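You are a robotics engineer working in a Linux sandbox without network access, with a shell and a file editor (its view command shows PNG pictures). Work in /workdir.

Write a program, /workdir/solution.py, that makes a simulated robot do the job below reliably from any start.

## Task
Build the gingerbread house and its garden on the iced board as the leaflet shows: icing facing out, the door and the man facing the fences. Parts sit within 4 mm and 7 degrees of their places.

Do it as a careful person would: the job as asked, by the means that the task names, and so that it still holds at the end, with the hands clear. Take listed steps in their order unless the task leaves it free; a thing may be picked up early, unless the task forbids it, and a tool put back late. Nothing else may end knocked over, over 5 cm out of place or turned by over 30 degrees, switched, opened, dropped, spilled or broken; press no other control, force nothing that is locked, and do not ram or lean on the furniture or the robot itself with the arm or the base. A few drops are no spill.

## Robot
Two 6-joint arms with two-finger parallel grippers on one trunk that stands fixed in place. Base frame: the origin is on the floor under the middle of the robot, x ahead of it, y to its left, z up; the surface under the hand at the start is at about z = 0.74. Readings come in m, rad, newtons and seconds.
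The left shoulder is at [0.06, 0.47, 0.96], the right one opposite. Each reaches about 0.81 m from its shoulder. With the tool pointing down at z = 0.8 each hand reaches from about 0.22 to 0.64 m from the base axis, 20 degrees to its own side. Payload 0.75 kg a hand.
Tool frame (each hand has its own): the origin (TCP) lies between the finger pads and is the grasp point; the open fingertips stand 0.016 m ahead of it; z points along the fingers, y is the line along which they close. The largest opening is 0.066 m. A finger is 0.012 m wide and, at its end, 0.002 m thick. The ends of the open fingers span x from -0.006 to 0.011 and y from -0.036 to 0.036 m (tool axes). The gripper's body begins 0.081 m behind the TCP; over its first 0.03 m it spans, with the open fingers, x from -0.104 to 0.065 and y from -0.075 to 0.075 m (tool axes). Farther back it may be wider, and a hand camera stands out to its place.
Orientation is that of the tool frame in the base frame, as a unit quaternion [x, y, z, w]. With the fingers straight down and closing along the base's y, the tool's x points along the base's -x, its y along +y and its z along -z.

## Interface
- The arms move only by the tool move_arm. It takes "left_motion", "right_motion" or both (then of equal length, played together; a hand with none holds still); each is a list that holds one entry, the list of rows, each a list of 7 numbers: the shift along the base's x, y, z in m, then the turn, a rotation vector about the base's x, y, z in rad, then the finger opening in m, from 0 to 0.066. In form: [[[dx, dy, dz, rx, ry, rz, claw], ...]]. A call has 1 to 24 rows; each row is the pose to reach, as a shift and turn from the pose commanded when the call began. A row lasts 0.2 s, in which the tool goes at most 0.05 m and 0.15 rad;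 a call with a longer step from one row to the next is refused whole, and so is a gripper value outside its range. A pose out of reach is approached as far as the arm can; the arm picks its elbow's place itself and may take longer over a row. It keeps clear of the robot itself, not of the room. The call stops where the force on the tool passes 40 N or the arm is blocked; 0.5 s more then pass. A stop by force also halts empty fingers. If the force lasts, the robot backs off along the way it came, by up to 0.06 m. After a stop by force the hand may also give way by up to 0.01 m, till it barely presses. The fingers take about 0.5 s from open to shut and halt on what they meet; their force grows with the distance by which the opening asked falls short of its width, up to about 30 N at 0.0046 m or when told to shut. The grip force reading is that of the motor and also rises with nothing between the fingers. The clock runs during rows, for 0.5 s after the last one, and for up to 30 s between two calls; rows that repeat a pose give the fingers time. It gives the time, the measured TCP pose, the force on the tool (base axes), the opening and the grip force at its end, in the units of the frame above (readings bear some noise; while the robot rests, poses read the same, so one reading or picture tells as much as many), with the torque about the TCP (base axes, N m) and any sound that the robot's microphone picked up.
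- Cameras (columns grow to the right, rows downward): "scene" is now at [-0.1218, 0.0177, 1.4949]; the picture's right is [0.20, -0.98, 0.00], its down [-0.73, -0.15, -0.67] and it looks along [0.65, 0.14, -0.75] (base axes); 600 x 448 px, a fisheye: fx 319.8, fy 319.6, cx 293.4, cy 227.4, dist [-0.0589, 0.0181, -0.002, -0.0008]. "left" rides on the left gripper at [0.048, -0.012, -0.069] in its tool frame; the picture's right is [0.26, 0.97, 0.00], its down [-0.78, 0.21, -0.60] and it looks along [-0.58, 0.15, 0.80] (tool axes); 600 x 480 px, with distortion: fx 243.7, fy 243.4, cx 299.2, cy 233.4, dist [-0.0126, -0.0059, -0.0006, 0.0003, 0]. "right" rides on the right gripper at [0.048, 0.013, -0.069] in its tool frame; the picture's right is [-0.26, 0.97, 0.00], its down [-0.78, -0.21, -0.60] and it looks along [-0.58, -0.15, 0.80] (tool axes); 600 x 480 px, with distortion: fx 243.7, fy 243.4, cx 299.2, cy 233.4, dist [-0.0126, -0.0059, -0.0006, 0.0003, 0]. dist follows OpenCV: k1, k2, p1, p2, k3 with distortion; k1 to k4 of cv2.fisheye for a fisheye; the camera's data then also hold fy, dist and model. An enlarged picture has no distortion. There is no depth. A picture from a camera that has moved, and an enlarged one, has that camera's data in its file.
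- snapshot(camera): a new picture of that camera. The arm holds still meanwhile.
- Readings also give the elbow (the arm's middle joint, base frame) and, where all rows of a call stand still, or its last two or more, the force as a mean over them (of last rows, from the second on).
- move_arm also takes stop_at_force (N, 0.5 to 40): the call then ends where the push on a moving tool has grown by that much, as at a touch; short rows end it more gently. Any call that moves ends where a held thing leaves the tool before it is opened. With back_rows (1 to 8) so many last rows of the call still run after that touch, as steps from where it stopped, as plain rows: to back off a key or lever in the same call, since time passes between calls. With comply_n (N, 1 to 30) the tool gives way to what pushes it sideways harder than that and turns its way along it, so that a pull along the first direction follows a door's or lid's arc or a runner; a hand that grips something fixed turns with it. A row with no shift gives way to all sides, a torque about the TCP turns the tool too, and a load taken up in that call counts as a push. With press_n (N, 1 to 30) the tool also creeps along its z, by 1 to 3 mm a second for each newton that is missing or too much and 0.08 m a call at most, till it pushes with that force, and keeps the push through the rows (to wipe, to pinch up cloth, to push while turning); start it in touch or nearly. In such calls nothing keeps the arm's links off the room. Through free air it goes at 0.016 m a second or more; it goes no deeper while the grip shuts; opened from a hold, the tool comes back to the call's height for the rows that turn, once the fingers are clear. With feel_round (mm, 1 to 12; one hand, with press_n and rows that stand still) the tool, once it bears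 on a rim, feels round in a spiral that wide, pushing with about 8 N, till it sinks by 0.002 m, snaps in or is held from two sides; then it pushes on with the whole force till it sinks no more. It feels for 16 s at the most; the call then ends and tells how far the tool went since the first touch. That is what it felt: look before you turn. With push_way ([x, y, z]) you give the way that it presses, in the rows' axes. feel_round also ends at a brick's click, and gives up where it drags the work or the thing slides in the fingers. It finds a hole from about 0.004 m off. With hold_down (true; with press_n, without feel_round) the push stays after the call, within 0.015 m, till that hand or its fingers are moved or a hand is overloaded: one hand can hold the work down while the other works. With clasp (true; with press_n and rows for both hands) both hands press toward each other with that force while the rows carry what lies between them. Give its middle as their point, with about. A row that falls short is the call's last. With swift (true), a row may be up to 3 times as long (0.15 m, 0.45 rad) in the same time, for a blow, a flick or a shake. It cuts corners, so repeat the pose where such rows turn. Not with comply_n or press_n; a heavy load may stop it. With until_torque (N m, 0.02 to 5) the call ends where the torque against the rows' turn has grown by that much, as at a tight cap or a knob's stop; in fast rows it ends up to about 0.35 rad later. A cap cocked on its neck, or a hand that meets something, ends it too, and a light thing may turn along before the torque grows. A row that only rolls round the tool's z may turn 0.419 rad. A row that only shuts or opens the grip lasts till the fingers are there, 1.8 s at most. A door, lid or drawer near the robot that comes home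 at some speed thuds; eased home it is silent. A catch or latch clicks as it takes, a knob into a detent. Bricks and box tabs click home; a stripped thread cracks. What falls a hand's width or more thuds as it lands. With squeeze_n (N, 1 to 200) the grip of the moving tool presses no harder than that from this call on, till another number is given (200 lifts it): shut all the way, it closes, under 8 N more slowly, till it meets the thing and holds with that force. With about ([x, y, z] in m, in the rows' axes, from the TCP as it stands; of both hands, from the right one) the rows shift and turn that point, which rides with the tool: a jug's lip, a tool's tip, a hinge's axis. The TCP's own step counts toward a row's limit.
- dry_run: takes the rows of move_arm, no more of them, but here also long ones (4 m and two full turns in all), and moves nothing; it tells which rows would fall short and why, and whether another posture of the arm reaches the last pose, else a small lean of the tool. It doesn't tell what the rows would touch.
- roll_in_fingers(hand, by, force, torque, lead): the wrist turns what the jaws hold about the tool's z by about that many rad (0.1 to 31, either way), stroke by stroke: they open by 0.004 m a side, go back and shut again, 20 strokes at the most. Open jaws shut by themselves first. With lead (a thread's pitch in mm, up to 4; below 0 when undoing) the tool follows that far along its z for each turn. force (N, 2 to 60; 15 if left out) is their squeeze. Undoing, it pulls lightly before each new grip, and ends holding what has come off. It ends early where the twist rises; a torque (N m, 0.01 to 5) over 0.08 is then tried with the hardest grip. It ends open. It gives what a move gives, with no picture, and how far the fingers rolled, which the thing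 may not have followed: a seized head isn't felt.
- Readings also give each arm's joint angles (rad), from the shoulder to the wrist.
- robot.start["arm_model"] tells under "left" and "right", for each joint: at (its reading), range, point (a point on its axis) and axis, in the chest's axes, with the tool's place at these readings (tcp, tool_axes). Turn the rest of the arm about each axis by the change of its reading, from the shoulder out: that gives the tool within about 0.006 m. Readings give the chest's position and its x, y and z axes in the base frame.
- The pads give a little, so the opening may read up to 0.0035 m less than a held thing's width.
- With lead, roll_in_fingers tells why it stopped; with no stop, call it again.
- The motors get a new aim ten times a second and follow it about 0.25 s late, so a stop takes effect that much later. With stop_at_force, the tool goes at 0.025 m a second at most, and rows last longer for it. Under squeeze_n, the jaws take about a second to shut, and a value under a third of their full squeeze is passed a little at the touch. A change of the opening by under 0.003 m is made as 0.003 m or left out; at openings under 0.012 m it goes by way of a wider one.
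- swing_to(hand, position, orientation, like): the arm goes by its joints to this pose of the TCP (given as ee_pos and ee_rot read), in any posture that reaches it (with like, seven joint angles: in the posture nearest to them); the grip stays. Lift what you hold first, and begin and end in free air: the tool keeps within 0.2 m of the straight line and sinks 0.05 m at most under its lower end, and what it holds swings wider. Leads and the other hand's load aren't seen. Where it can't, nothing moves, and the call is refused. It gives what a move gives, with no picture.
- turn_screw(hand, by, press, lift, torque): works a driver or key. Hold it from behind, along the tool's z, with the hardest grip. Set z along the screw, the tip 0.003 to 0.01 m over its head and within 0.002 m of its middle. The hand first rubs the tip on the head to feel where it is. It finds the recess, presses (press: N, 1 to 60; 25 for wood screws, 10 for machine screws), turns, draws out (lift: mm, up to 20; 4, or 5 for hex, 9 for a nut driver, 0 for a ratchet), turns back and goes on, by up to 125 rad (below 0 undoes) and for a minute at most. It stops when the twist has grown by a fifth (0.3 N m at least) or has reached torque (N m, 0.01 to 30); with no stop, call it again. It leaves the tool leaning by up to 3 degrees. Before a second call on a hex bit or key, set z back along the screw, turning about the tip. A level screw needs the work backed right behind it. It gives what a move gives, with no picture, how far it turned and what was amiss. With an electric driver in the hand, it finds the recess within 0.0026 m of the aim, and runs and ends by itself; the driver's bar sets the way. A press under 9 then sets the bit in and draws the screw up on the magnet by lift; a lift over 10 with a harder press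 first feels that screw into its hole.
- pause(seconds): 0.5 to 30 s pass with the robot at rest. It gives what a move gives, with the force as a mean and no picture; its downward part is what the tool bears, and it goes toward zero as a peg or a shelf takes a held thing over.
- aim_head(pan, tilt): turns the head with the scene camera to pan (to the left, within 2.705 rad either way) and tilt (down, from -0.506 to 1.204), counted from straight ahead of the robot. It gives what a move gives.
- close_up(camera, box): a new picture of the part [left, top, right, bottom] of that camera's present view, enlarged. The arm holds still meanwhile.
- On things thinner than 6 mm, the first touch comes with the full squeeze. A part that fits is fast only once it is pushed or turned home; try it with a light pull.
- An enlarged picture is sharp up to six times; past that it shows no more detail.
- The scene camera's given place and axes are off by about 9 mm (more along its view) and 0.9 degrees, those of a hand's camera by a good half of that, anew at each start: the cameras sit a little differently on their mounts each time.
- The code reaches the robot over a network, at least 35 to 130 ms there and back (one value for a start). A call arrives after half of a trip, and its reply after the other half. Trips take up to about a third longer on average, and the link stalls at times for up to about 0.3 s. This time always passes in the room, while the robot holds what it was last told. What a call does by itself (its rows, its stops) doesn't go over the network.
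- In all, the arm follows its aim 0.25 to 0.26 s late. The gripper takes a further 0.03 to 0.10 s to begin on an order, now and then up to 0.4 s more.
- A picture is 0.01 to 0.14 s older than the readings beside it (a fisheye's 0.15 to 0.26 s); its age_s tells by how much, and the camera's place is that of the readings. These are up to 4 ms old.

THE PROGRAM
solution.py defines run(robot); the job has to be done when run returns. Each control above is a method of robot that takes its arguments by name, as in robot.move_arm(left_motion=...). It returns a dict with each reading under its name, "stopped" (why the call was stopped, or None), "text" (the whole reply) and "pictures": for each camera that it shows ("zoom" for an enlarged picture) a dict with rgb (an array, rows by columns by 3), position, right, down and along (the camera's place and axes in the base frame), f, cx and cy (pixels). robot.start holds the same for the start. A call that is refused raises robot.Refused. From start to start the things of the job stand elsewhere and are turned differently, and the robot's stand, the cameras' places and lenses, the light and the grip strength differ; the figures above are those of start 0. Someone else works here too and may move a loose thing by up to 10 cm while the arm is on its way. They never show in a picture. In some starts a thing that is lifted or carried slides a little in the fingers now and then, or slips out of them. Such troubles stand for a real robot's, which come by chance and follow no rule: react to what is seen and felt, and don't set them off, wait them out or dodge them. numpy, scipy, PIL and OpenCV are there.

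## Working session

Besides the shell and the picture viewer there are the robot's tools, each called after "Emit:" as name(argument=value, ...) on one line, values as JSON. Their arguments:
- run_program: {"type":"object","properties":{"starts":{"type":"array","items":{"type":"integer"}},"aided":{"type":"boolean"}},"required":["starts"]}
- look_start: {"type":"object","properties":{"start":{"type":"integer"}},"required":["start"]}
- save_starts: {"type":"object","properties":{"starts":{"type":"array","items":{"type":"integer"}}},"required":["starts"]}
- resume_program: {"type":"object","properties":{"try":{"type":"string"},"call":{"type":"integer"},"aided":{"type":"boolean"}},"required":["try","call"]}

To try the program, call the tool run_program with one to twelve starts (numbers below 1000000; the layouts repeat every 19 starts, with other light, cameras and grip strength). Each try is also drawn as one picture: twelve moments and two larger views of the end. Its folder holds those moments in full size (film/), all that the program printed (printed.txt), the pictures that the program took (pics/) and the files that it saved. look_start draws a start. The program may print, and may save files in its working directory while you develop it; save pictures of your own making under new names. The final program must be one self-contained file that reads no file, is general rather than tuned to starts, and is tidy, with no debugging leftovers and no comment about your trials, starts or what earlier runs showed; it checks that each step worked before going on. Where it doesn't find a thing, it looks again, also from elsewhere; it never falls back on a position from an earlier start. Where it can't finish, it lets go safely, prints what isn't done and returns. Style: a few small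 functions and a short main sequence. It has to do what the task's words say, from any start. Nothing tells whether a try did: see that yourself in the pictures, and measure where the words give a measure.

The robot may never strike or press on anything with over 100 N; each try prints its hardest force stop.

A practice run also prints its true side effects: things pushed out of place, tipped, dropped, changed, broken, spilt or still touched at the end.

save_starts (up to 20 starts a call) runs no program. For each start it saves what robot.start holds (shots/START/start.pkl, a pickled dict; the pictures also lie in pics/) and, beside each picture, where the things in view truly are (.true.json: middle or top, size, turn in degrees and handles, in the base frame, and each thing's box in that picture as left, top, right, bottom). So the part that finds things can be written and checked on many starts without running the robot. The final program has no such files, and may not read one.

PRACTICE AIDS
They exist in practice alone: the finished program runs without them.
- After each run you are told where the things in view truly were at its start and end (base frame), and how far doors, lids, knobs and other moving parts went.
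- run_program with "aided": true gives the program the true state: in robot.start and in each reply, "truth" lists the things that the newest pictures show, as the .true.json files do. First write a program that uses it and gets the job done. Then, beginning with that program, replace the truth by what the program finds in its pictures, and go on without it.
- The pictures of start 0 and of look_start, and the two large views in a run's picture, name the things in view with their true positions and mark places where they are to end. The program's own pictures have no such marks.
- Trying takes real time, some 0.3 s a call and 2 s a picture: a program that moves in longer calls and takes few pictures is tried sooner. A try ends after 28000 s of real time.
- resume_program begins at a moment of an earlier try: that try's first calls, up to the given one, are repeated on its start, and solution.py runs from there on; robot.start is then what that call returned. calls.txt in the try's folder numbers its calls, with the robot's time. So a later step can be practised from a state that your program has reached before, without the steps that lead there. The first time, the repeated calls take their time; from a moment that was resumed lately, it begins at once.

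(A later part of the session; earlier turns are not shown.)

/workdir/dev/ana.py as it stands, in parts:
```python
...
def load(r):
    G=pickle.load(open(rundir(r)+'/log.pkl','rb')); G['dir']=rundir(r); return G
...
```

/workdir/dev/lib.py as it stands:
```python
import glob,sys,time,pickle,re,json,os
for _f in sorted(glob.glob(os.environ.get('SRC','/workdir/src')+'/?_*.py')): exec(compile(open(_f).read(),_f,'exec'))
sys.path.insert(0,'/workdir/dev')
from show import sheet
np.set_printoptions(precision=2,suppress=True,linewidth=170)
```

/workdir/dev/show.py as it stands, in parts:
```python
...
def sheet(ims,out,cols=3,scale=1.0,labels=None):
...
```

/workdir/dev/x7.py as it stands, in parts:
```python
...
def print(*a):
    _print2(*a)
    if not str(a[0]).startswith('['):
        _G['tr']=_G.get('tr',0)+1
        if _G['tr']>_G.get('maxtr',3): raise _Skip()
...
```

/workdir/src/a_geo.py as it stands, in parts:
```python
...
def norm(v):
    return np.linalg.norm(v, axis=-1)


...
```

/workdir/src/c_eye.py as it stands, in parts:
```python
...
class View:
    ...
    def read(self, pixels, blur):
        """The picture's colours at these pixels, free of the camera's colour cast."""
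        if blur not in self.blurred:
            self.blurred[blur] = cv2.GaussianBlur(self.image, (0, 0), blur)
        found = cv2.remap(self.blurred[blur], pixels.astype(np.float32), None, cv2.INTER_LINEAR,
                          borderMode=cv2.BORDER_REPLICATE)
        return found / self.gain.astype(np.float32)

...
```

Emit:
run_program(starts=[250,251,252,253,254,255,256,257,258,259,260,261], aided=false)

```text
start 250: the program ran to its end; ended at 1546 s after 769 calls; force stops 0; side effects: none; picture: runs/028_start250/film.png
truly, at the start (base frame, m): iced board middle [0.462, -0.042, 0.756], turned -90.0 degrees; gingerbread door gable middle [0.497, 0.22, 0.812], turned -89.0 degrees; gingerbread window gable middle [0.568, 0.221, 0.812], turned -89.0 degrees; gingerbread side wall middle [0.358, 0.219, 0.783], turned -89.0 degrees; gingerbread side wall middle [0.428, 0.22, 0.783], turned -89.0 degrees; gingerbread roof middle [0.361, 0.459, 0.754], turned 36.0 degrees; gingerbread roof middle [0.642, 0.375, 0.754], turned -133.0 degrees; biscuit tree middle [0.563, -0.292, 0.793], turned -92.0 degrees; biscuit tree middle [0.56, -0.376, 0.793], turned -92.0 degrees; gingerbread man middle [0.476, -0.33, 0.786], turned -92.0 degrees; wafer fence middle [0.393, -0.285, 0.772], turned -92.0 degrees; wafer fence middle [0.39, -0.369, 0.772], turned -92.0 degrees; red lollipop middle [0.701, -0.452, 0.748], turned 15.0 degrees; yellow lollipop middle [0.426, -0.468, 0.772], turned -110.0 degrees; candy stick middle [0.505, -0.493, 0.758], turned -105.0 degrees; wall stand middle [0.463, 0.22, 0.751], turned -89.0 degrees
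truly, at the end (base frame, m): iced board middle [0.463, -0.042, 0.756], turned -90.0 degrees; gingerbread door gable middle [0.451, -0.042, 0.814], turned -90.0 degrees; gingerbread window gable middle [0.544, -0.042, 0.814], turned 90.0 degrees; gingerbread side wall middle [0.498, -0.093, 0.785], turned 0.0 degrees; gingerbread side wall middle [0.497, 0.009, 0.785], turned -180.0 degrees; gingerbread roof middle [0.497, 0.003, 0.85], turned -90.0 degrees; gingerbread roof middle [0.497, -0.087, 0.85], turned 90.0 degrees; biscuit tree middle [0.523, 0.072, 0.795], turned -90.0 degrees; biscuit tree middle [0.523, -0.157, 0.795], turned -90.0 degrees; gingerbread man middle [0.405, -0.042, 0.788], turned -90.0 degrees; wafer fence middle [0.368, 0.008, 0.774], turned -90.0 degrees; wafer fence middle [0.369, -0.092, 0.774], turned 90.0 degrees; red lollipop middle [0.424, 0.07, 0.791], turned -125.0 degrees; yellow lollipop middle [0.424, -0.154, 0.791], turned -165.0 degrees; candy stick middle [0.498, -0.042, 0.881], turned 90.0 degrees
All parts are in their places.

start 251: the program ran to its end; ended at 1595 s after 809 calls; force stops 0; side effects: none; picture: runs/028_start251/film.png
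truly, at the start (base frame, m): iced board middle [0.462, 0.028, 0.756], turned -90.0 degrees; gingerbread door gable middle [0.509, 0.264, 0.812], turned -94.0 degrees; gingerbread window gable middle [0.58, 0.258, 0.812], turned -94.0 degrees; gingerbread side wall middle [0.371, 0.274, 0.783], turned -94.0 degrees; gingerbread side wall middle [0.441, 0.269, 0.783], turned -94.0 degrees; gingerbread roof middle [0.362, 0.487, 0.754], turned 167.0 degrees; gingerbread roof middle [0.676, 0.441, 0.754], turned -155.0 degrees; biscuit tree middle [0.592, -0.245, 0.793], turned -103.0 degrees; biscuit tree middle [0.572, -0.326, 0.793], turned -103.0 degrees; gingerbread man middle [0.499, -0.266, 0.786], turned -103.0 degrees; wafer fence middle [0.426, -0.205, 0.772], turned -103.0 degrees; wafer fence middle [0.407, -0.287, 0.772], turned -103.0 degrees; red lollipop middle [0.391, -0.166, 0.758], turned 115.0 degrees; yellow lollipop middle [0.367, -0.274, 0.772], turned 169.0 degrees; candy stick middle [0.459, -0.423, 0.758], turned -90.0 degrees; wall stand middle [0.475, 0.266, 0.751], turned -94.0 degrees
truly, at the end (base frame, m): iced board middle [0.463, 0.028, 0.756], turned -90.0 degrees; gingerbread door gable middle [0.45, 0.028, 0.814], turned -90.0 degrees; gingerbread window gable middle [0.544, 0.028, 0.814], turned 90.0 degrees; gingerbread side wall middle [0.498, -0.022, 0.785], turned 0.0 degrees; gingerbread side wall middle [0.498, 0.079, 0.785], turned 180.0 degrees; gingerbread roof middle [0.498, 0.073, 0.85], turned 90.0 degrees; gingerbread roof middle [0.498, -0.017, 0.85], turned 90.0 degrees; biscuit tree middle [0.523, 0.143, 0.795], turned -91.0 degrees; biscuit tree middle [0.523, -0.087, 0.795], turned -90.0 degrees; gingerbread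 man middle [0.404, 0.029, 0.788], turned -90.0 degrees; wafer fence middle [0.368, 0.079, 0.774], turned -90.0 degrees; wafer fence middle [0.369, -0.021, 0.774], turned 90.0 degrees; red lollipop middle [0.423, 0.141, 0.791], turned -137.0 degrees; yellow lollipop middle [0.421, -0.085, 0.791], turned -48.0 degrees; candy stick middle [0.498, 0.028, 0.881], turned -90.0 degrees
the roof isn't where it should be
All parts are in their places.

start 252: the program ran to its end; ended at 1591 s after 834 calls; force stops 0; side effects: none; picture: runs/028_start252/film.png
truly, at the start (base frame, m): iced board middle [0.462, 0.028, 0.756], turned -90.0 degrees; gingerbread door gable middle [0.518, 0.263, 0.812], turned -94.0 degrees; gingerbread window gable middle [0.589, 0.258, 0.812], turned -94.0 degrees; gingerbread side wall middle [0.379, 0.273, 0.783], turned -94.0 degrees; gingerbread side wall middle [0.449, 0.268, 0.783], turned -94.0 degrees; gingerbread roof middle [0.369, 0.502, 0.754], turned 1.0 degrees; gingerbread roof middle [0.604, 0.493, 0.754], turned 166.0 degrees; biscuit tree middle [0.577, -0.227, 0.793], turned -93.0 degrees; biscuit tree middle [0.572, -0.311, 0.793], turned -93.0 degrees; gingerbread man middle [0.49, -0.264, 0.786], turned -93.0 degrees; wafer fence middle [0.407, -0.218, 0.772], turned -93.0 degrees; wafer fence middle [0.403, -0.302, 0.772], turned -93.0 degrees; red lollipop middle [0.337, -0.035, 0.748], turned 141.0 degrees; yellow lollipop middle [0.353, -0.364, 0.757], turned 51.0 degrees; candy stick middle [0.348, -0.414, 0.758], turned -59.0 degrees; wall stand middle [0.484, 0.266, 0.751], turned -94.0 degrees
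truly, at the end (base frame, m): iced board middle [0.463, 0.028, 0.756], turned -90.0 degrees; gingerbread door gable middle [0.451, 0.028, 0.814], turned -90.0 degrees; gingerbread window gable middle [0.544, 0.028, 0.814], turned 90.0 degrees; gingerbread side wall middle [0.498, -0.022, 0.785], turned 0.0 degrees; gingerbread side wall middle [0.498, 0.079, 0.785], turned 180.0 degrees; gingerbread roof middle [0.497, 0.073, 0.85], turned -90.0 degrees; gingerbread roof middle [0.498, -0.016, 0.85], turned 90.0 degrees; biscuit tree middle [0.523, 0.143, 0.795], turned -91.0 degrees; biscuit tree middle [0.522, -0.086, 0.795], turned -90.0 degrees; gingerbread man middle [0.404, 0.029, 0.788], turned -90.0 degrees; wafer fence middle [0.369, 0.078, 0.774], turned -90.0 degrees; wafer fence middle [0.37, -0.021, 0.774], turned 90.0 degrees; red lollipop middle [0.422, 0.14, 0.791], turned 76.0 degrees; yellow lollipop middle [0.423, -0.084, 0.791], turned -164.0 degrees; candy stick middle [0.498, 0.028, 0.881], turned -90.0 degrees; candy rest middle [0.348, -0.414, 0.748], turned -59.0 degrees
All parts are in their places.

start 253: the program ran to its end; ended at 1879 s after 967 calls; force stops 0; side effects: none; picture: runs/028_start253/film.png
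truly, at the start (base frame, m): iced board middle [0.462, 0.028, 0.756], turned -90.0 degrees; gingerbread door gable middle [0.499, 0.281, 0.812], turned -94.0 degrees; gingerbread window gable middle [0.57, 0.276, 0.812], turned -94.0 degrees; gingerbread side wall middle [0.361, 0.291, 0.783], turned -94.0 degrees; gingerbread side wall middle [0.431, 0.286, 0.783], turned -94.0 degrees; gingerbread roof middle [0.375, 0.443, 0.754], turned -93.0 degrees; gingerbread roof middle [0.721, 0.474, 0.754], turned 91.0 degrees; biscuit tree middle [0.552, -0.202, 0.793], turned -90.0 degrees; biscuit tree middle [0.552, -0.286, 0.793], turned -90.0 degrees; gingerbread man middle [0.467, -0.244, 0.786], turned -90.0 degrees; wafer fence middle [0.382, -0.202, 0.772], turned -90.0 degrees; wafer fence middle [0.382, -0.286, 0.772], turned -90.0 degrees; red lollipop middle [0.544, -0.345, 0.753], turned 165.0 degrees; yellow lollipop middle [0.317, -0.382, 0.748], turned -20.0 degrees; candy stick middle [0.444, -0.404, 0.758], turned -87.0 degrees; wall stand middle [0.466, 0.284, 0.751], turned -94.0 degrees
truly, at the end (base frame, m): iced board middle [0.463, 0.028, 0.756], turned -90.0 degrees; gingerbread door gable middle [0.451, 0.028, 0.814], turned -90.0 degrees; gingerbread window gable middle [0.544, 0.028, 0.813], turned 90.0 degrees; gingerbread side wall middle [0.498, -0.022, 0.785], turned 0.0 degrees; gingerbread side wall middle [0.498, 0.08, 0.785], turned 180.0 degrees; gingerbread roof middle [0.499, -0.017, 0.849], turned -92.0 degrees; gingerbread roof middle [0.499, 0.073, 0.849], turned 90.0 degrees; biscuit tree middle [0.523, 0.143, 0.795], turned -90.0 degrees; biscuit tree middle [0.523, -0.087, 0.795], turned -90.0 degrees; gingerbread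 man middle [0.405, 0.029, 0.788], turned -90.0 degrees; wafer fence middle [0.369, 0.079, 0.774], turned 90.0 degrees; wafer fence middle [0.369, -0.021, 0.774], turned 89.0 degrees; red lollipop middle [0.423, 0.14, 0.791], turned -134.0 degrees; yellow lollipop middle [0.423, -0.085, 0.791], turned -74.0 degrees; candy stick middle [0.497, 0.028, 0.88], turned 93.0 degrees
something holds the left hand back
something holds the left hand back
the side wall has left the hand
All parts are in their places.

start 254: the program ran to its end; ended at 1570 s after 822 calls; force stops 0; side effects: none; picture: runs/028_start254/film.png
truly, at the start (base frame, m): iced board middle [0.498, -0.007, 0.756], turned -90.0 degrees; gingerbread door gable middle [0.537, 0.243, 0.812], turned -90.0 degrees; gingerbread window gable middle [0.608, 0.243, 0.812], turned -90.0 degrees; gingerbread side wall middle [0.398, 0.243, 0.783], turned -90.0 degrees; gingerbread side wall middle [0.468, 0.243, 0.783], turned -90.0 degrees; gingerbread roof middle [0.426, 0.435, 0.754], turned -95.0 degrees; gingerbread roof middle [0.756, 0.421, 0.754], turned 176.0 degrees; biscuit tree middle [0.637, -0.257, 0.793], turned -88.0 degrees; biscuit tree middle [0.64, -0.341, 0.793], turned -88.0 degrees; gingerbread man middle [0.553, -0.303, 0.786], turned -88.0 degrees; wafer fence middle [0.467, -0.265, 0.772], turned -88.0 degrees; wafer fence middle [0.47, -0.349, 0.772], turned -88.0 degrees; red lollipop middle [0.349, -0.207, 0.748], turned 16.0 degrees; yellow lollipop middle [0.497, -0.449, 0.759], turned 125.0 degrees; candy stick middle [0.564, -0.447, 0.758], turned -103.0 degrees; trimmings stand middle [0.553, -0.303, 0.754], turned -88.0 degrees
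truly, at the end (base frame, m): iced board middle [0.498, -0.007, 0.756], turned -90.0 degrees; gingerbread door gable middle [0.486, -0.008, 0.814], turned -90.0 degrees; gingerbread window gable middle [0.579, -0.008, 0.814], turned 90.0 degrees; gingerbread side wall middle [0.534, -0.058, 0.785], turned 0.0 degrees; gingerbread side wall middle [0.534, 0.044, 0.785], turned 180.0 degrees; gingerbread roof middle [0.534, -0.052, 0.85], turned -90.0 degrees; gingerbread roof middle [0.533, 0.037, 0.85], turned 90.0 degrees; biscuit tree middle [0.559, 0.107, 0.795], turned -90.0 degrees; biscuit tree middle [0.557, -0.122, 0.795], turned -90.0 degrees; gingerbread man middle [0.44, -0.007, 0.788], turned -90.0 degrees; wafer fence middle [0.404, 0.044, 0.774], turned 90.0 degrees; wafer fence middle [0.404, -0.057, 0.774], turned 91.0 degrees; red lollipop middle [0.457, 0.105, 0.791], turned 169.0 degrees; yellow lollipop middle [0.459, -0.12, 0.791], turned -135.0 degrees; candy stick middle [0.533, -0.008, 0.881], turned -90.0 degrees
All parts are in their places.

start 255: the program ran to its end; ended at 1393 s after 691 calls; force stops 0; side effects: none; picture: runs/028_start255/film.png
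truly, at the start (base frame, m): iced board middle [0.392, 0.028, 0.756], turned -90.0 degrees; gingerbread door gable middle [0.453, 0.266, 0.812], turned -95.0 degrees; gingerbread window gable middle [0.524, 0.259, 0.812], turned -95.0 degrees; gingerbread side wall middle [0.315, 0.279, 0.783], turned -95.0 degrees; gingerbread side wall middle [0.384, 0.272, 0.783], turned -95.0 degrees; gingerbread roof middle [0.338, 0.443, 0.754], turned -121.0 degrees; gingerbread roof middle [0.5, 0.518, 0.754], turned 13.0 degrees; biscuit tree middle [0.485, -0.212, 0.793], turned -84.0 degrees; biscuit tree middle [0.493, -0.296, 0.793], turned -84.0 degrees; gingerbread man middle [0.404, -0.262, 0.786], turned -84.0 degrees; wafer fence middle [0.315, -0.229, 0.772], turned -84.0 degrees; wafer fence middle [0.324, -0.313, 0.772], turned -84.0 degrees; red lollipop middle [0.525, -0.063, 0.752], turned 28.0 degrees; yellow lollipop middle [0.211, -0.173, 0.748], turned -180.0 degrees; candy stick middle [0.43, -0.418, 0.758], turned -128.0 degrees; wall stand middle [0.419, 0.269, 0.751], turned -95.0 degrees
truly, at the end (base frame, m): iced board middle [0.392, 0.028, 0.756], turned -90.0 degrees; gingerbread door gable middle [0.38, 0.028, 0.814], turned -90.0 degrees; gingerbread window gable middle [0.473, 0.028, 0.814], turned 90.0 degrees; gingerbread side wall middle [0.426, -0.022, 0.785], turned 0.0 degrees; gingerbread side wall middle [0.426, 0.079, 0.785], turned 180.0 degrees; gingerbread roof middle [0.426, -0.017, 0.85], turned -90.0 degrees; gingerbread roof middle [0.426, 0.072, 0.85], turned 90.0 degrees; biscuit tree middle [0.452, 0.143, 0.795], turned -90.0 degrees; biscuit tree middle [0.452, -0.086, 0.795], turned -90.0 degrees; gingerbread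 man middle [0.333, 0.028, 0.788], turned -90.0 degrees; wafer fence middle [0.298, 0.079, 0.774], turned 90.0 degrees; wafer fence middle [0.297, -0.021, 0.774], turned 90.0 degrees; red lollipop middle [0.353, 0.141, 0.791], turned 148.0 degrees; yellow lollipop middle [0.353, -0.083, 0.791], turned -43.0 degrees; candy stick middle [0.425, 0.028, 0.881], turned 90.0 degrees; candy rest middle [0.429, -0.419, 0.748], turned -128.0 degrees
the roof isn't where it should be
All parts are in their places.

start 256: the program ran to its end; ended at 1682 s after 859 calls; force stops 0; side effects: none; picture: runs/028_start256/film.png
truly, at the start (base frame, m): iced board middle [0.533, -0.042, 0.756], turned -90.0 degrees; gingerbread door gable middle [0.579, 0.215, 0.812], turned -100.0 degrees; gingerbread window gable middle [0.649, 0.203, 0.812], turned -100.0 degrees; gingerbread side wall middle [0.442, 0.238, 0.783], turned -100.0 degrees; gingerbread side wall middle [0.511, 0.226, 0.783], turned -100.0 degrees; gingerbread roof middle [0.418, 0.406, 0.754], turned -31.0 degrees; gingerbread roof middle [0.771, 0.365, 0.754], turned -11.0 degrees; biscuit tree middle [0.651, -0.302, 0.793], turned -101.0 degrees; biscuit tree middle [0.635, -0.385, 0.793], turned -101.0 degrees; gingerbread man middle [0.56, -0.327, 0.786], turned -101.0 degrees; wafer fence middle [0.484, -0.27, 0.772], turned -101.0 degrees; wafer fence middle [0.468, -0.353, 0.772], turned -101.0 degrees; red lollipop middle [0.436, -0.395, 0.754], turned 41.0 degrees; yellow lollipop middle [0.483, -0.219, 0.748], turned -86.0 degrees; candy stick middle [0.42, -0.474, 0.758], turned -56.0 degrees; trimmings stand middle [0.56, -0.327, 0.754], turned -101.0 degrees
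truly, at the end (base frame, m): iced board middle [0.533, -0.042, 0.756], turned -90.0 degrees; gingerbread door gable middle [0.521, -0.043, 0.814], turned -90.0 degrees; gingerbread window gable middle [0.614, -0.043, 0.814], turned 90.0 degrees; gingerbread side wall middle [0.568, 0.009, 0.785], turned -180.0 degrees; gingerbread roof middle [0.568, 0.002, 0.85], turned 90.0 degrees; gingerbread roof middle [0.568, -0.088, 0.85], turned -90.0 degrees; biscuit tree middle [0.594, 0.072, 0.795], turned -90.0 degrees; biscuit tree middle [0.593, -0.158, 0.795], turned -90.0 degrees; gingerbread man middle [0.475, -0.042, 0.788], turned -90.0 degrees; wafer fence middle [0.439, 0.008, 0.774], turned -90.0 degrees; wafer fence middle [0.44, -0.092, 0.774], turned -90.0 degrees; red lollipop middle [0.492, 0.07, 0.791], turned -119.0 degrees; yellow lollipop middle [0.493, -0.154, 0.791], turned -136.0 degrees; candy stick middle [0.567, -0.043, 0.881], turned -90.0 degrees; candy rest middle [0.421, -0.475, 0.748], turned -56.0 degrees
the fingers missed the window gable
the roof goes askew
the fence doesn't go in
All parts are in their places.

start 257: the program ran to its end; ended at 1635 s after 871 calls; force stops 0; side effects: none; picture: runs/028_start257/film.png
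truly, at the start (base frame, m): iced board middle [0.462, -0.113, 0.756], turned -90.0 degrees; gingerbread door gable middle [0.51, 0.156, 0.812], turned -96.0 degrees; gingerbread window gable middle [0.58, 0.149, 0.812], turned -96.0 degrees; gingerbread side wall middle [0.371, 0.17, 0.783], turned -96.0 degrees; gingerbread side wall middle [0.441, 0.163, 0.783], turned -96.0 degrees; gingerbread roof middle [0.396, 0.316, 0.754], turned -90.0 degrees; gingerbread roof middle [0.677, 0.358, 0.754], turned -106.0 degrees; biscuit tree middle [0.58, -0.384, 0.793], turned -97.0 degrees; biscuit tree middle [0.57, -0.467, 0.793], turned -97.0 degrees; gingerbread man middle [0.491, -0.415, 0.786], turned -97.0 degrees; wafer fence middle [0.411, -0.364, 0.772], turned -97.0 degrees; wafer fence middle [0.401, -0.447, 0.772], turned -97.0 degrees; red lollipop middle [0.33, -0.262, 0.748], turned 178.0 degrees; yellow lollipop middle [0.491, -0.71, 0.748], turned 20.0 degrees; candy stick middle [0.469, -0.559, 0.758], turned -102.0 degrees; wall stand middle [0.476, 0.16, 0.751], turned -96.0 degrees
truly, at the end (base frame, m): iced board middle [0.463, -0.113, 0.756], turned -90.0 degrees; gingerbread door gable middle [0.45, -0.113, 0.814], turned -90.0 degrees; gingerbread window gable middle [0.544, -0.113, 0.814], turned 90.0 degrees; gingerbread side wall middle [0.498, -0.163, 0.785], turned 0.0 degrees; gingerbread side wall middle [0.498, -0.061, 0.785], turned -180.0 degrees; gingerbread roof middle [0.498, -0.158, 0.85], turned -90.0 degrees; gingerbread roof middle [0.498, -0.069, 0.85], turned -90.0 degrees; biscuit tree middle [0.523, 0.002, 0.795], turned -90.0 degrees; biscuit tree middle [0.522, -0.228, 0.795], turned -90.0 degrees; gingerbread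 man middle [0.405, -0.113, 0.788], turned -90.0 degrees; wafer fence middle [0.367, -0.064, 0.774], turned -90.0 degrees; wafer fence middle [0.369, -0.163, 0.774], turned 90.0 degrees; red lollipop middle [0.423, 0.0, 0.791], turned -164.0 degrees; yellow lollipop middle [0.423, -0.225, 0.791], turned 163.0 degrees; candy stick middle [0.497, -0.113, 0.881], turned 90.0 degrees; candy rest middle [0.469, -0.559, 0.748], turned -102.0 degrees
All parts are in their places.

start 258: the program ran to its end; ended at 1731 s after 883 calls; force stops 0; side effects: none; picture: runs/028_start258/film.png
truly, at the start (base frame, m): iced board middle [0.462, 0.028, 0.756], turned -90.0 degrees; gingerbread door gable middle [0.511, 0.292, 0.812], turned -85.0 degrees; gingerbread window gable middle [0.582, 0.298, 0.812], turned -85.0 degrees; gingerbread side wall middle [0.373, 0.279, 0.783], turned -85.0 degrees; gingerbread side wall middle [0.442, 0.285, 0.783], turned -85.0 degrees; gingerbread roof middle [0.382, 0.547, 0.754], turned -52.0 degrees; gingerbread roof middle [0.616, 0.484, 0.754], turned 158.0 degrees; biscuit tree middle [0.566, -0.201, 0.793], turned -84.0 degrees; biscuit tree middle [0.575, -0.285, 0.793], turned -84.0 degrees; gingerbread man middle [0.486, -0.252, 0.786], turned -84.0 degrees; wafer fence middle [0.397, -0.219, 0.772], turned -84.0 degrees; wafer fence middle [0.406, -0.303, 0.772], turned -84.0 degrees; red lollipop middle [0.666, -0.092, 0.748], turned -7.0 degrees; yellow lollipop middle [0.638, -0.365, 0.752], turned 140.0 degrees; candy stick middle [0.366, -0.396, 0.758], turned -100.0 degrees; candy rest middle [0.366, -0.396, 0.748], turned -100.0 degrees
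truly, at the end (base frame, m): iced board middle [0.463, 0.028, 0.756], turned -90.0 degrees; gingerbread door gable middle [0.451, 0.028, 0.814], turned -90.0 degrees; gingerbread window gable middle [0.544, 0.028, 0.814], turned 90.0 degrees; gingerbread side wall middle [0.498, -0.022, 0.785], turned 0.0 degrees; gingerbread side wall middle [0.498, 0.079, 0.785], turned 180.0 degrees; gingerbread roof middle [0.498, 0.073, 0.85], turned 90.0 degrees; gingerbread roof middle [0.498, -0.017, 0.85], turned 90.0 degrees; biscuit tree middle [0.523, 0.143, 0.795], turned -90.0 degrees; biscuit tree middle [0.522, -0.087, 0.795], turned -90.0 degrees; gingerbread man middle [0.404, 0.028, 0.788], turned -90.0 degrees; wafer fence middle [0.369, 0.079, 0.774], turned 90.0 degrees; wafer fence middle [0.37, -0.021, 0.774], turned 90.0 degrees; red lollipop middle [0.423, 0.139, 0.791], turned 149.0 degrees; yellow lollipop middle [0.424, -0.083, 0.791], turned -164.0 degrees; candy stick middle [0.497, 0.028, 0.881], turned 90.0 degrees; candy rest middle [0.366, -0.397, 0.748], turned -100.0 degrees
the left arm stopped: stopped in row 9 (left hand): the held thing left the tool; the commanded pose is now the measured one
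the roof goes askew
the fence goes askew
All parts are in their places.

start 259: the program ran to its end; ended at 1620 s after 801 calls; force stops 0; side effects: none; picture: runs/028_start259/film.png
truly, at the start (base frame, m): iced board middle [0.392, -0.113, 0.756], turned -90.0 degrees; gingerbread door gable middle [0.448, 0.139, 0.812], turned -88.0 degrees; gingerbread window gable middle [0.519, 0.142, 0.812], turned -88.0 degrees; gingerbread side wall middle [0.309, 0.133, 0.783], turned -88.0 degrees; gingerbread side wall middle [0.379, 0.136, 0.783], turned -88.0 degrees; gingerbread roof middle [0.353, 0.386, 0.754], turned -47.0 degrees; gingerbread roof middle [0.599, 0.341, 0.754], turned -126.0 degrees; biscuit tree middle [0.482, -0.343, 0.793], turned -90.0 degrees; biscuit tree middle [0.482, -0.427, 0.793], turned -90.0 degrees; gingerbread man middle [0.397, -0.385, 0.786], turned -90.0 degrees; wafer fence middle [0.312, -0.343, 0.772], turned -90.0 degrees; wafer fence middle [0.312, -0.427, 0.772], turned -90.0 degrees; red lollipop middle [0.518, -0.167, 0.748], turned -175.0 degrees; candy stick middle [0.426, -0.572, 0.758], turned -116.0 degrees; wall stand middle [0.414, 0.137, 0.751], turned -88.0 degrees; trimmings stand middle [0.397, -0.385, 0.754], turned -90.0 degrees
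truly, at the end (base frame, m): iced board middle [0.392, -0.113, 0.756], turned -90.0 degrees; gingerbread door gable middle [0.38, -0.113, 0.814], turned -90.0 degrees; gingerbread window gable middle [0.473, -0.113, 0.814], turned 90.0 degrees; gingerbread side wall middle [0.427, -0.164, 0.785], turned 0.0 degrees; gingerbread side wall middle [0.427, -0.063, 0.785], turned 180.0 degrees; gingerbread roof middle [0.428, -0.068, 0.85], turned -90.0 degrees; gingerbread roof middle [0.428, -0.158, 0.85], turned 90.0 degrees; biscuit tree middle [0.452, 0.002, 0.795], turned -90.0 degrees; biscuit tree middle [0.451, -0.229, 0.795], turned -90.0 degrees; gingerbread man middle [0.334, -0.113, 0.788], turned -90.0 degrees; wafer fence middle [0.297, -0.064, 0.774], turned -90.0 degrees; wafer fence middle [0.298, -0.163, 0.774], turned 90.0 degrees; red lollipop middle [0.353, -0.001, 0.791], turned -28.0 degrees; yellow lollipop middle [0.352, -0.224, 0.791], turned -51.0 degrees; candy stick middle [0.426, -0.113, 0.881], turned 90.0 degrees; candy rest middle [0.426, -0.572, 0.748], turned -116.0 degrees
the roof isn't where it should be
the red lollipop goes askew
All parts are in their places.

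start 260: the program ran to its end; ended at 1516 s after 800 calls; force stops 0; side effects: none; picture: runs/028_start260/film.png
truly, at the start (base frame, m): iced board middle [0.427, -0.007, 0.756], turned -90.0 degrees; gingerbread door gable middle [0.47, 0.229, 0.812], turned -91.0 degrees; gingerbread window gable middle [0.541, 0.228, 0.812], turned -91.0 degrees; gingerbread side wall middle [0.331, 0.232, 0.783], turned -91.0 degrees; gingerbread side wall middle [0.401, 0.23, 0.783], turned -91.0 degrees; gingerbread roof middle [0.347, 0.391, 0.754], turned -90.0 degrees; gingerbread roof middle [0.565, 0.474, 0.754], turned 73.0 degrees; biscuit tree middle [0.556, -0.258, 0.793], turned -98.0 degrees; biscuit tree middle [0.545, -0.342, 0.793], turned -98.0 degrees; gingerbread man middle [0.466, -0.289, 0.786], turned -98.0 degrees; wafer fence middle [0.387, -0.236, 0.772], turned -98.0 degrees; wafer fence middle [0.376, -0.319, 0.772], turned -98.0 degrees; red lollipop middle [0.592, -0.409, 0.748], turned 136.0 degrees; yellow lollipop middle [0.595, -0.19, 0.753], turned 145.0 degrees; candy stick middle [0.34, -0.431, 0.758], turned -115.0 degrees; wall stand middle [0.436, 0.23, 0.751], turned -91.0 degrees
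truly, at the end (base frame, m): iced board middle [0.427, -0.007, 0.756], turned -90.0 degrees; gingerbread door gable middle [0.416, -0.007, 0.814], turned -90.0 degrees; gingerbread window gable middle [0.509, -0.007, 0.814], turned 90.0 degrees; gingerbread side wall middle [0.463, -0.058, 0.785], turned 0.0 degrees; gingerbread side wall middle [0.463, 0.044, 0.785], turned -180.0 degrees; gingerbread roof middle [0.463, -0.052, 0.85], turned 90.0 degrees; gingerbread roof middle [0.462, 0.038, 0.85], turned 90.0 degrees; biscuit tree middle [0.488, 0.107, 0.795], turned -90.0 degrees; biscuit tree middle [0.487, -0.122, 0.795], turned -90.0 degrees; gingerbread man middle [0.369, -0.007, 0.788], turned -90.0 degrees; wafer fence middle [0.333, 0.043, 0.774], turned -90.0 degrees; wafer fence middle [0.334, -0.057, 0.775], turned 90.0 degrees; red lollipop middle [0.387, 0.104, 0.791], turned 16.0 degrees; yellow lollipop middle [0.387, -0.118, 0.791], turned -59.0 degrees; candy stick middle [0.463, -0.007, 0.881], turned 90.0 degrees; candy rest middle [0.339, -0.432, 0.748], turned -115.0 degrees
something holds the right hand back
All parts are in their places.

start 261: the program ran to its end; ended at 1783 s after 923 calls; force stops 0; side effects: none; picture: runs/028_start261/film.png
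truly, at the start (base frame, m): iced board middle [0.462, -0.113, 0.756], turned -90.0 degrees; gingerbread door gable middle [0.515, 0.167, 0.812], turned -80.0 degrees; gingerbread window gable middle [0.585, 0.179, 0.812], turned -80.0 degrees; gingerbread side wall middle [0.378, 0.144, 0.783], turned -80.0 degrees; gingerbread side wall middle [0.447, 0.155, 0.783], turned -80.0 degrees; gingerbread roof middle [0.346, 0.371, 0.754], turned -93.0 degrees; gingerbread roof middle [0.681, 0.364, 0.754], turned -134.0 degrees; biscuit tree middle [0.552, -0.343, 0.793], turned -90.0 degrees; biscuit tree middle [0.552, -0.427, 0.793], turned -90.0 degrees; gingerbread man middle [0.467, -0.385, 0.786], turned -90.0 degrees; wafer fence middle [0.382, -0.343, 0.772], turned -90.0 degrees; wafer fence middle [0.382, -0.427, 0.772], turned -90.0 degrees; red lollipop middle [0.771, -0.345, 0.748], turned 71.0 degrees; yellow lollipop middle [0.646, -0.66, 0.748], turned 21.0 degrees; candy stick middle [0.432, -0.526, 0.758], turned -86.0 degrees; trimmings stand middle [0.467, -0.385, 0.754], turned -90.0 degrees
truly, at the end (base frame, m): iced board middle [0.463, -0.113, 0.756], turned -90.0 degrees; gingerbread door gable middle [0.451, -0.113, 0.814], turned -90.0 degrees; gingerbread window gable middle [0.543, -0.113, 0.814], turned 90.0 degrees; gingerbread side wall middle [0.498, -0.164, 0.785], turned 0.0 degrees; gingerbread side wall middle [0.498, -0.062, 0.785], turned 180.0 degrees; gingerbread roof middle [0.499, -0.158, 0.85], turned 90.0 degrees; gingerbread roof middle [0.499, -0.069, 0.85], turned -90.0 degrees; biscuit tree middle [0.522, 0.001, 0.795], turned -90.0 degrees; biscuit tree middle [0.522, -0.228, 0.795], turned -90.0 degrees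; gingerbread man middle [0.405, -0.113, 0.788], turned -90.0 degrees; wafer fence middle [0.368, -0.063, 0.774], turned -89.0 degrees; wafer fence middle [0.369, -0.163, 0.774], turned 90.0 degrees; red lollipop middle [0.423, -0.001, 0.791], turned -89.0 degrees; yellow lollipop middle [0.424, -0.226, 0.791], turned 167.0 degrees; candy stick middle [0.497, -0.113, 0.881], turned 90.0 degrees; candy rest middle [0.433, -0.527, 0.748], turned -86.0 degrees
All parts are in their places.
```

```bash
cd /workdir; md5sum solution.py old/solution_12.py; ls runs/028_start256 runs/028_start256/film; head -c 600 runs/028_start256/printed.txt; cat dev/c1.py
```

```text
ae1a0798b465a152b669a3b0872df8a7  solution.py
ae1a0798b465a152b669a3b0872df8a7  old/solution_12.py
runs/028_start256:
calls.txt
film
film.png
pics
printed.txt
solution.py

runs/028_start256/film:
00_0s.png
01_42s.png
02_95s.png
03_172s.png
04_274s.png
05_383s.png
06_591s.png
07_815s.png
08_1062s.png
09_1246s.png
10_1461s.png
11_1682s.png
the fingers missed the window gable
the roof goes askew
the fence doesn't go in
All parts are in their places.
# contact sheet for a run without a log: RUN:START COLS SCALE n n lo-hi (call numbers); with COLS=0 lists the calls
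import sys
A=sys.argv[1:]; __name__='x'; exec(open('/workdir/dev/ana.py').read())
import json
d=rundir(A[0]); calls=[l.split() for l in open(d+'/calls.txt')]
fs=sorted((f for f in glob.glob(d+'/pics/*.png') if not os.path.basename(f).startswith('000')),key=lambda f:int(os.path.basename(f).split('_')[0]))
ns=[int(c[0]) for c in calls if c[3] in('close_up','snapshot')]
if len(ns)!=len(fs): print('count',len(ns),len(fs))
F=dict(zip(ns[::-1],fs[::-1])); T={int(c[0]):c[1] for c in calls}
def cam(n): return json.load(open(F[n][:-3]+'json'))
want=[]
for a in A[3:]:
    s=a.endswith('s'); a=a.rstrip('s'); lo,hi=(map(int,a.split('-')) if '-' in a else (int(a),int(a)))
    want+=[n for n in sorted(F) if lo<=n<=hi and (not s or cam(n)['position'][2]>1.4)]
if A[1]=='0':
    for n in want:
        c=cam(n); p,al=np.array(c['position']),np.array(c['along']); print(n,T[n],'scene' if p[2]>1.4 else np.round(p/MM).astype(int),'at',np.round((p+al*(0.78-p[2])/min(al[2],-0.05))[:2]/MM).astype(int))
else: sheet([cv2.imread(F[n])[...,::-1].copy() for n in want],'/workdir/pics/m.png',int(A[1]),float(A[2]),['%d %ss'%(n,T[n]) for n in want])
```

View /workdir/runs/028_start256/film.png

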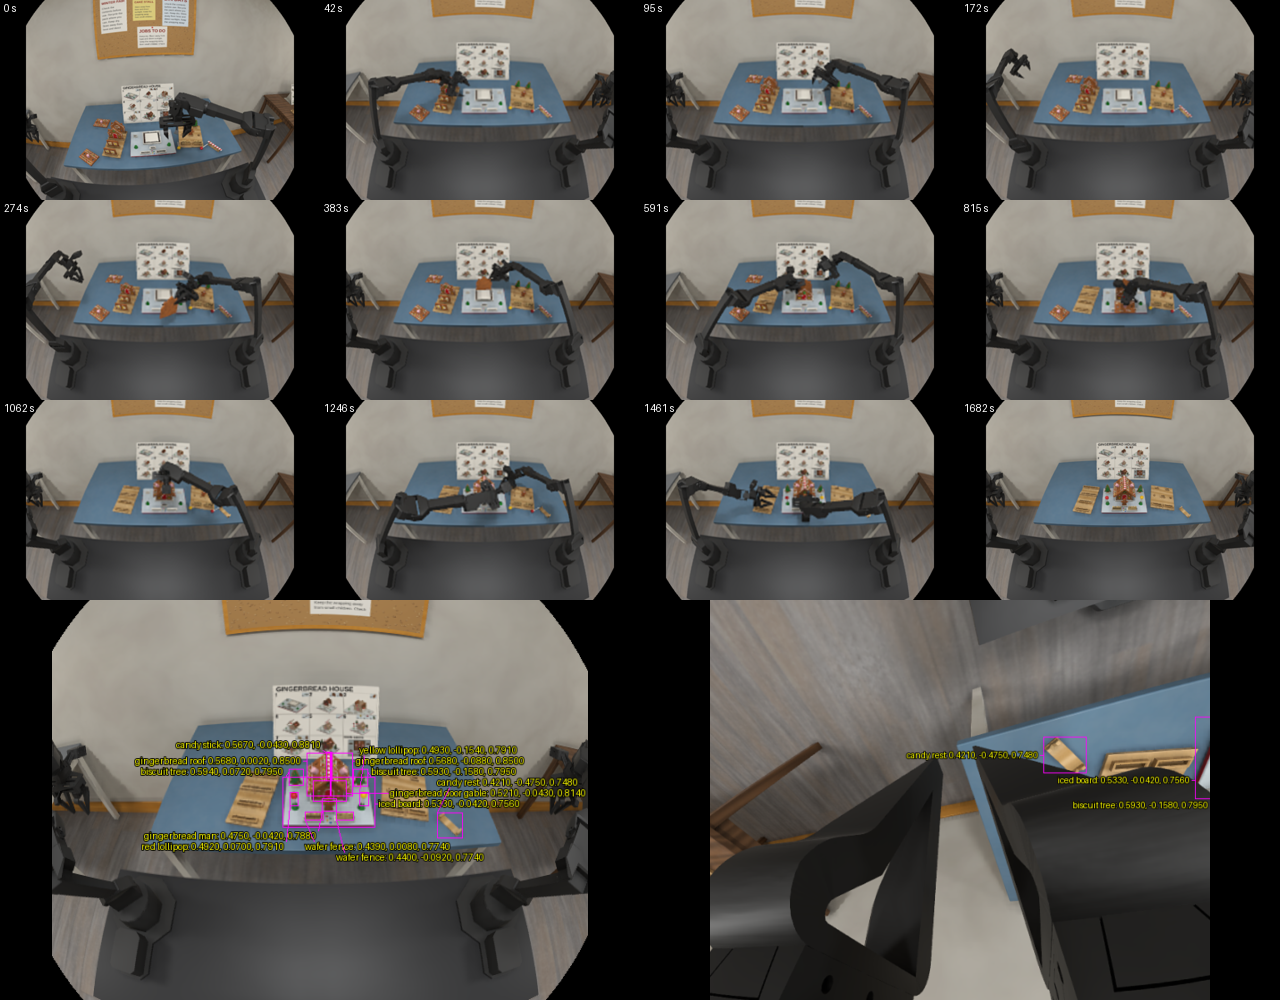

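```bash
cd /workdir/dev; timeout 100 python c1.py 28:256 0 1 560-860 | grep -v scene | awk '{printf "%s | ", $0}' | cut -c1-4500
cat > /tmp/end.py <<'E'
import numpy as np
# board, door, window, wall-, wall+, roof-, roof+, tree+, tree-, man, fence+, fence-, red, yellow, candy (mm, from the run's report)
D={250:[(463,-42),(451,-42),(544,-42),(498,-93),(497,9),(497,-87),(497,3),(523,72),(523,-157),(405,-42),(368,8),(369,-92),(424,70),(424,-154),(498,-42)],
251:[(463,28),(450,28),(544,28),(498,-22),(498,79),(498,-17),(498,73),(523,143),(523,-87),(404,29),(368,79),(369,-21),(423,141),(421,-85),(498,28)],
252:[(463,28),(451,28),(544,28),(498,-22),(498,79),(498,-16),(497,73),(523,143),(522,-86),(404,29),(369,78),(370,-21),(422,140),(423,-84),(498,28)],
253:[(463,28),(451,28),(544,28),(498,-22),(498,80),(499,-17),(499,73),(523,143),(523,-87),(405,29),(369,79),(369,-21),(423,140),(423,-85),(497,28)],
254:[(498,-7),(486,-8),(579,-8),(534,-58),(534,44),(534,-52),(533,37),(559,107),(557,-122),(440,-7),(404,44),(404,-57),(457,105),(459,-120),(533,-8)],
255:[(392,28),(380,28),(473,28),(426,-22),(426,79),(426,-17),(426,72),(452,143),(452,-86),(333,28),(298,79),(297,-21),(353,141),(353,-83),(425,28)],
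256:[(533,-42),(521,-43),(614,-43),(np.nan,np.nan),(568,9),(568,-88),(568,2),(594,72),(593,-158),(475,-42),(439,8),(440,-92),(492,70),(493,-154),(567,-43)],
257:[(463,-113),(450,-113),(544,-113),(498,-163),(498,-61),(498,-158),(498,-69),(523,2),(522,-228),(405,-113),(367,-64),(369,-163),(423,0),(423,-225),(497,-113)],
258:[(463,28),(451,28),(544,28),(498,-22),(498,79),(498,-17),(498,73),(523,143),(522,-87),(404,28),(369,79),(370,-21),(423,139),(424,-83),(497,28)],
259:[(392,-113),(380,-113),(473,-113),(427,-164),(427,-63),(428,-158),(428,-68),(452,2),(451,-229),(334,-113),(297,-64),(298,-163),(353,-1),(352,-224),(426,-113)],
260:[(427,-7),(416,-7),(509,-7),(463,-58),(463,44),(463,-52),(462,38),(488,107),(487,-122),(369,-7),(333,43),(334,-57),(387,104),(387,-118),(463,-7)],
261:[(463,-113),(451,-113),(543,-113),(498,-164),(498,-62),(499,-158),(499,-69),(522,1),(522,-228),(405,-113),(368,-63),(369,-163),(423,-1),(424,-226),(497,-113)]}
N=np.array([(-11,0),(81,0),(35,-51),(35,51),(35,-45),(35,45),(60,115),(60,-115),(-58,0),(-94,50),(-94,-50),(-40,112),(-40,-112),(35,0)])
print()
for k,v in D.items(): v=np.array(v,float); print(k,'worst %.1f mm'%np.nanmax(np.linalg.norm(v[1:]-v[0]-N,axis=1)),end='; ')
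E
python /tmp/end.py
```

```text
563 1166.2 [580 168 848] at [ 694 -428] | 567 1175.9 [318  65 936] at [1151  -84] | 569 1177.5 [581 170 824] at [ 652 -209] | 571 1183.0 [318  66 936] at [1154  -83] | 573 1184.0 [580 172 811] at [629 -86] | 575 1186.3 [319  66 936] at [1154  -83] | 577 1187.6 [581 171 807] at [625 -62] | 581 1192.3 [582 213 846] at [ 697 -401] | 587 1209.8 [ 604 -510  883] at [882 340] | 589 1214.6 [ 611 -488  860] at [831 175] | 595 1223.6 [ 615 -470  883] at [902 398] | 598 1228.4 [ 586 -245  885] at [723 786] | 602 1238.5 [354 -23 942] at [1131 -666] | 604 1239.5 [ 587 -249  859] at [690 504] | 606 1245.0 [354 -24 942] at [1139 -672] | 608 1246.6 [ 586 -248  846] at [663 327] | 610 1248.8 [354 -24 942] at [1139 -672] | 612 1250.3 [ 587 -248  843] at [666 331] | 616 1255.1 [ 589 -293  880] at [712 572] | 621 1273.3 [ 314 -340  835] at [ 504 -428] | 623 1276.5 [ 336 -345  805] at [ 424 -386] | 630 1285.9 [ 350 -348  829] at [ 518 -424] | 636 1301.7 [440  70 918] at [571  13] | 639 1309.4 [ 546  177 1030] at [480 129] | 641 1312.6 [440  72 897] at [551  23] | 646 1322.0 [ 546  177 1030] at [482 128] | 648 1324.2 [440  71 886] at [535  28] | 650 1326.8 [ 547  177 1029] at [482 128] | 652 1328.7 [440  72 886] at [533  29] | 654 1331.0 [ 546  177 1029] at [482 128] | 656 1333.6 [440  71 878] at [528  33] | 660 1338.6 [387  58 902] at [497  10] | 664 1354.8 [ 482 -271  890] at [ 421 -202] | 666 1357.6 [ 486 -267  856] at [ 444 -219] | 672 1365.8 [ 491 -262  876] at [ 440 -201] | 676 1374.3 [ 463 -242  852] at [1165  944] | 680 1384.5 [314 -55 934] at [1063 -674] | 682 1385.8 [ 463 -243  826] at [915 496] | 685 1392.8 [315 -56 934] at [1074 -684] | 687 1394.6 [ 464 -243  809] at [748 229] | 689 1397.0 [315 -56 934] at [1076 -686] | 691 1398.4 [ 465 -242  802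] at [680 106] | 695 1403.6 [ 455 -299  815] at [798 259] | 714 1436.8 [ 467 -332  918] at [ 533 -328] | 716 1440.5 [ 497 -340  901] at [ 555 -337] | 722 1448.7 [ 520 -344  929] at [ 590 -338] | 726 1455.3 [440 -68 930] at [504 -53] | 729 1462.8 [349 202 933] at [618 -12] | 731 1465.1 [440 -67 907] at [495 -53] | 733 1470.8 [348 202 932] at [613  -7] | 735 1472.5 [439 -66 894] at [490 -55] | 737 1474.8 [348 203 931] at [610  -6] | 739 1476.5 [441 -66 888] at [489 -55] | 743 1481.3 [388 -63 915] at [448 -49] | 747 1493.8 [ 491 -291  918] at [ 436 -259] | 749 1497.0 [ 500 -292  886] at [ 458 -268] | 755 1505.5 [ 508 -295  904] at [ 461 -264] | 759 1512.8 [466 -12 907] at [414   7] | 763 1524.1 [572 249 930] at [306   1] | 765 1526.1 [464 -14 881] at [426   1] | 768 1533.6 [573 249 930] at [308   1] | 770 1535.1 [459 -15 877] at [434   2] | 772 1539.1 [573 249 930] at [308   1] | 774 1541.4 [459 -16 876] at [434   1] | 776 1545.6 [573 249 930] at [309   1] | 778 1546.7 [458 -15 875] at [433   2] | 786 1560.9 [458 -16 909] at [425   8] | 790 1571.0 [572 250 930] at [306   1] | 792 1572.8 [460 -17 883] at [429   3] | 795 1579.3 [573 250 930] at [307   0] | 797 1580.6 [460 -18 870] at [433  -1] | 799 1583.0 [574 250 930] at [308   1] | 801 1584.9 [460 -17 864] at [435  -2] | 805 1590.5 [438 -21 917] at [396   4] | 811 1613.1 [ 484 -356  926] at [ 448 -401] | 813 1616.0 [ 486 -349  892] at [ 458 -384] | 819 1624.7 [ 487 -342  909] at [ 455 -382] | 823 1631.0 [458 -80 907] at [ 430 -129] | 827 1640.4 [201  40 931] at [ 887 -510] | 829 1643.2 [458 -82 883] at [ 436 -121] | 831 1648.3 [201  40 931] at [ 891 -515] | 833 1650.1 [458 -83 870] at [ 438 -117] | 835 1652.3 [201  39 931] at [ 891 -516] | 837 1654.5 [460 -82 869] at [ 440 -115] | 841 1660.4 [460 -97 926] at [ 429 -153] |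 

250 worst 1.0 mm; 251 worst 2.2 mm; 252 worst 1.4 mm; 253 worst 1.0 mm; 254 worst 1.4 mm; 255 worst 2.0 mm; 256 worst 1.4 mm; 257 worst 2.2 mm; 258 worst 1.4 mm; 259 worst 1.4 mm; 260 worst 1.4 mm; 261 worst 1.4 mm; 
```

```bash
cd /workdir/dev; cat > c7.py <<'E'
# the last head picture of the whole board in each try of a run
import sys
A=sys.argv[1:]; __name__='x'; exec(open('/workdir/dev/ana.py').read())
ims=[];lab=[]
for d in sorted(glob.glob('/workdir/runs/%s_start*'%A[0])):
    fs=sorted(glob.glob(d+'/pics/*.png'),key=lambda f:int(os.path.basename(f).split('_')[0]))[-18:]
    fs=[f for f in fs if json.load(open(f[:-3]+'json'))['position'][2]>1.4]
    f=min(fs[::-1],key=lambda f:round(json.load(open(f[:-3]+'json'))['f']/200))
    ims.append(cv2.imread(f)[...,::-1].copy()); lab.append(d[-3:])
sheet(ims,'/workdir/pics/m.png',4,0.75,lab)
E
timeout 100 python c7.py 028
```

```text
(no output)
```

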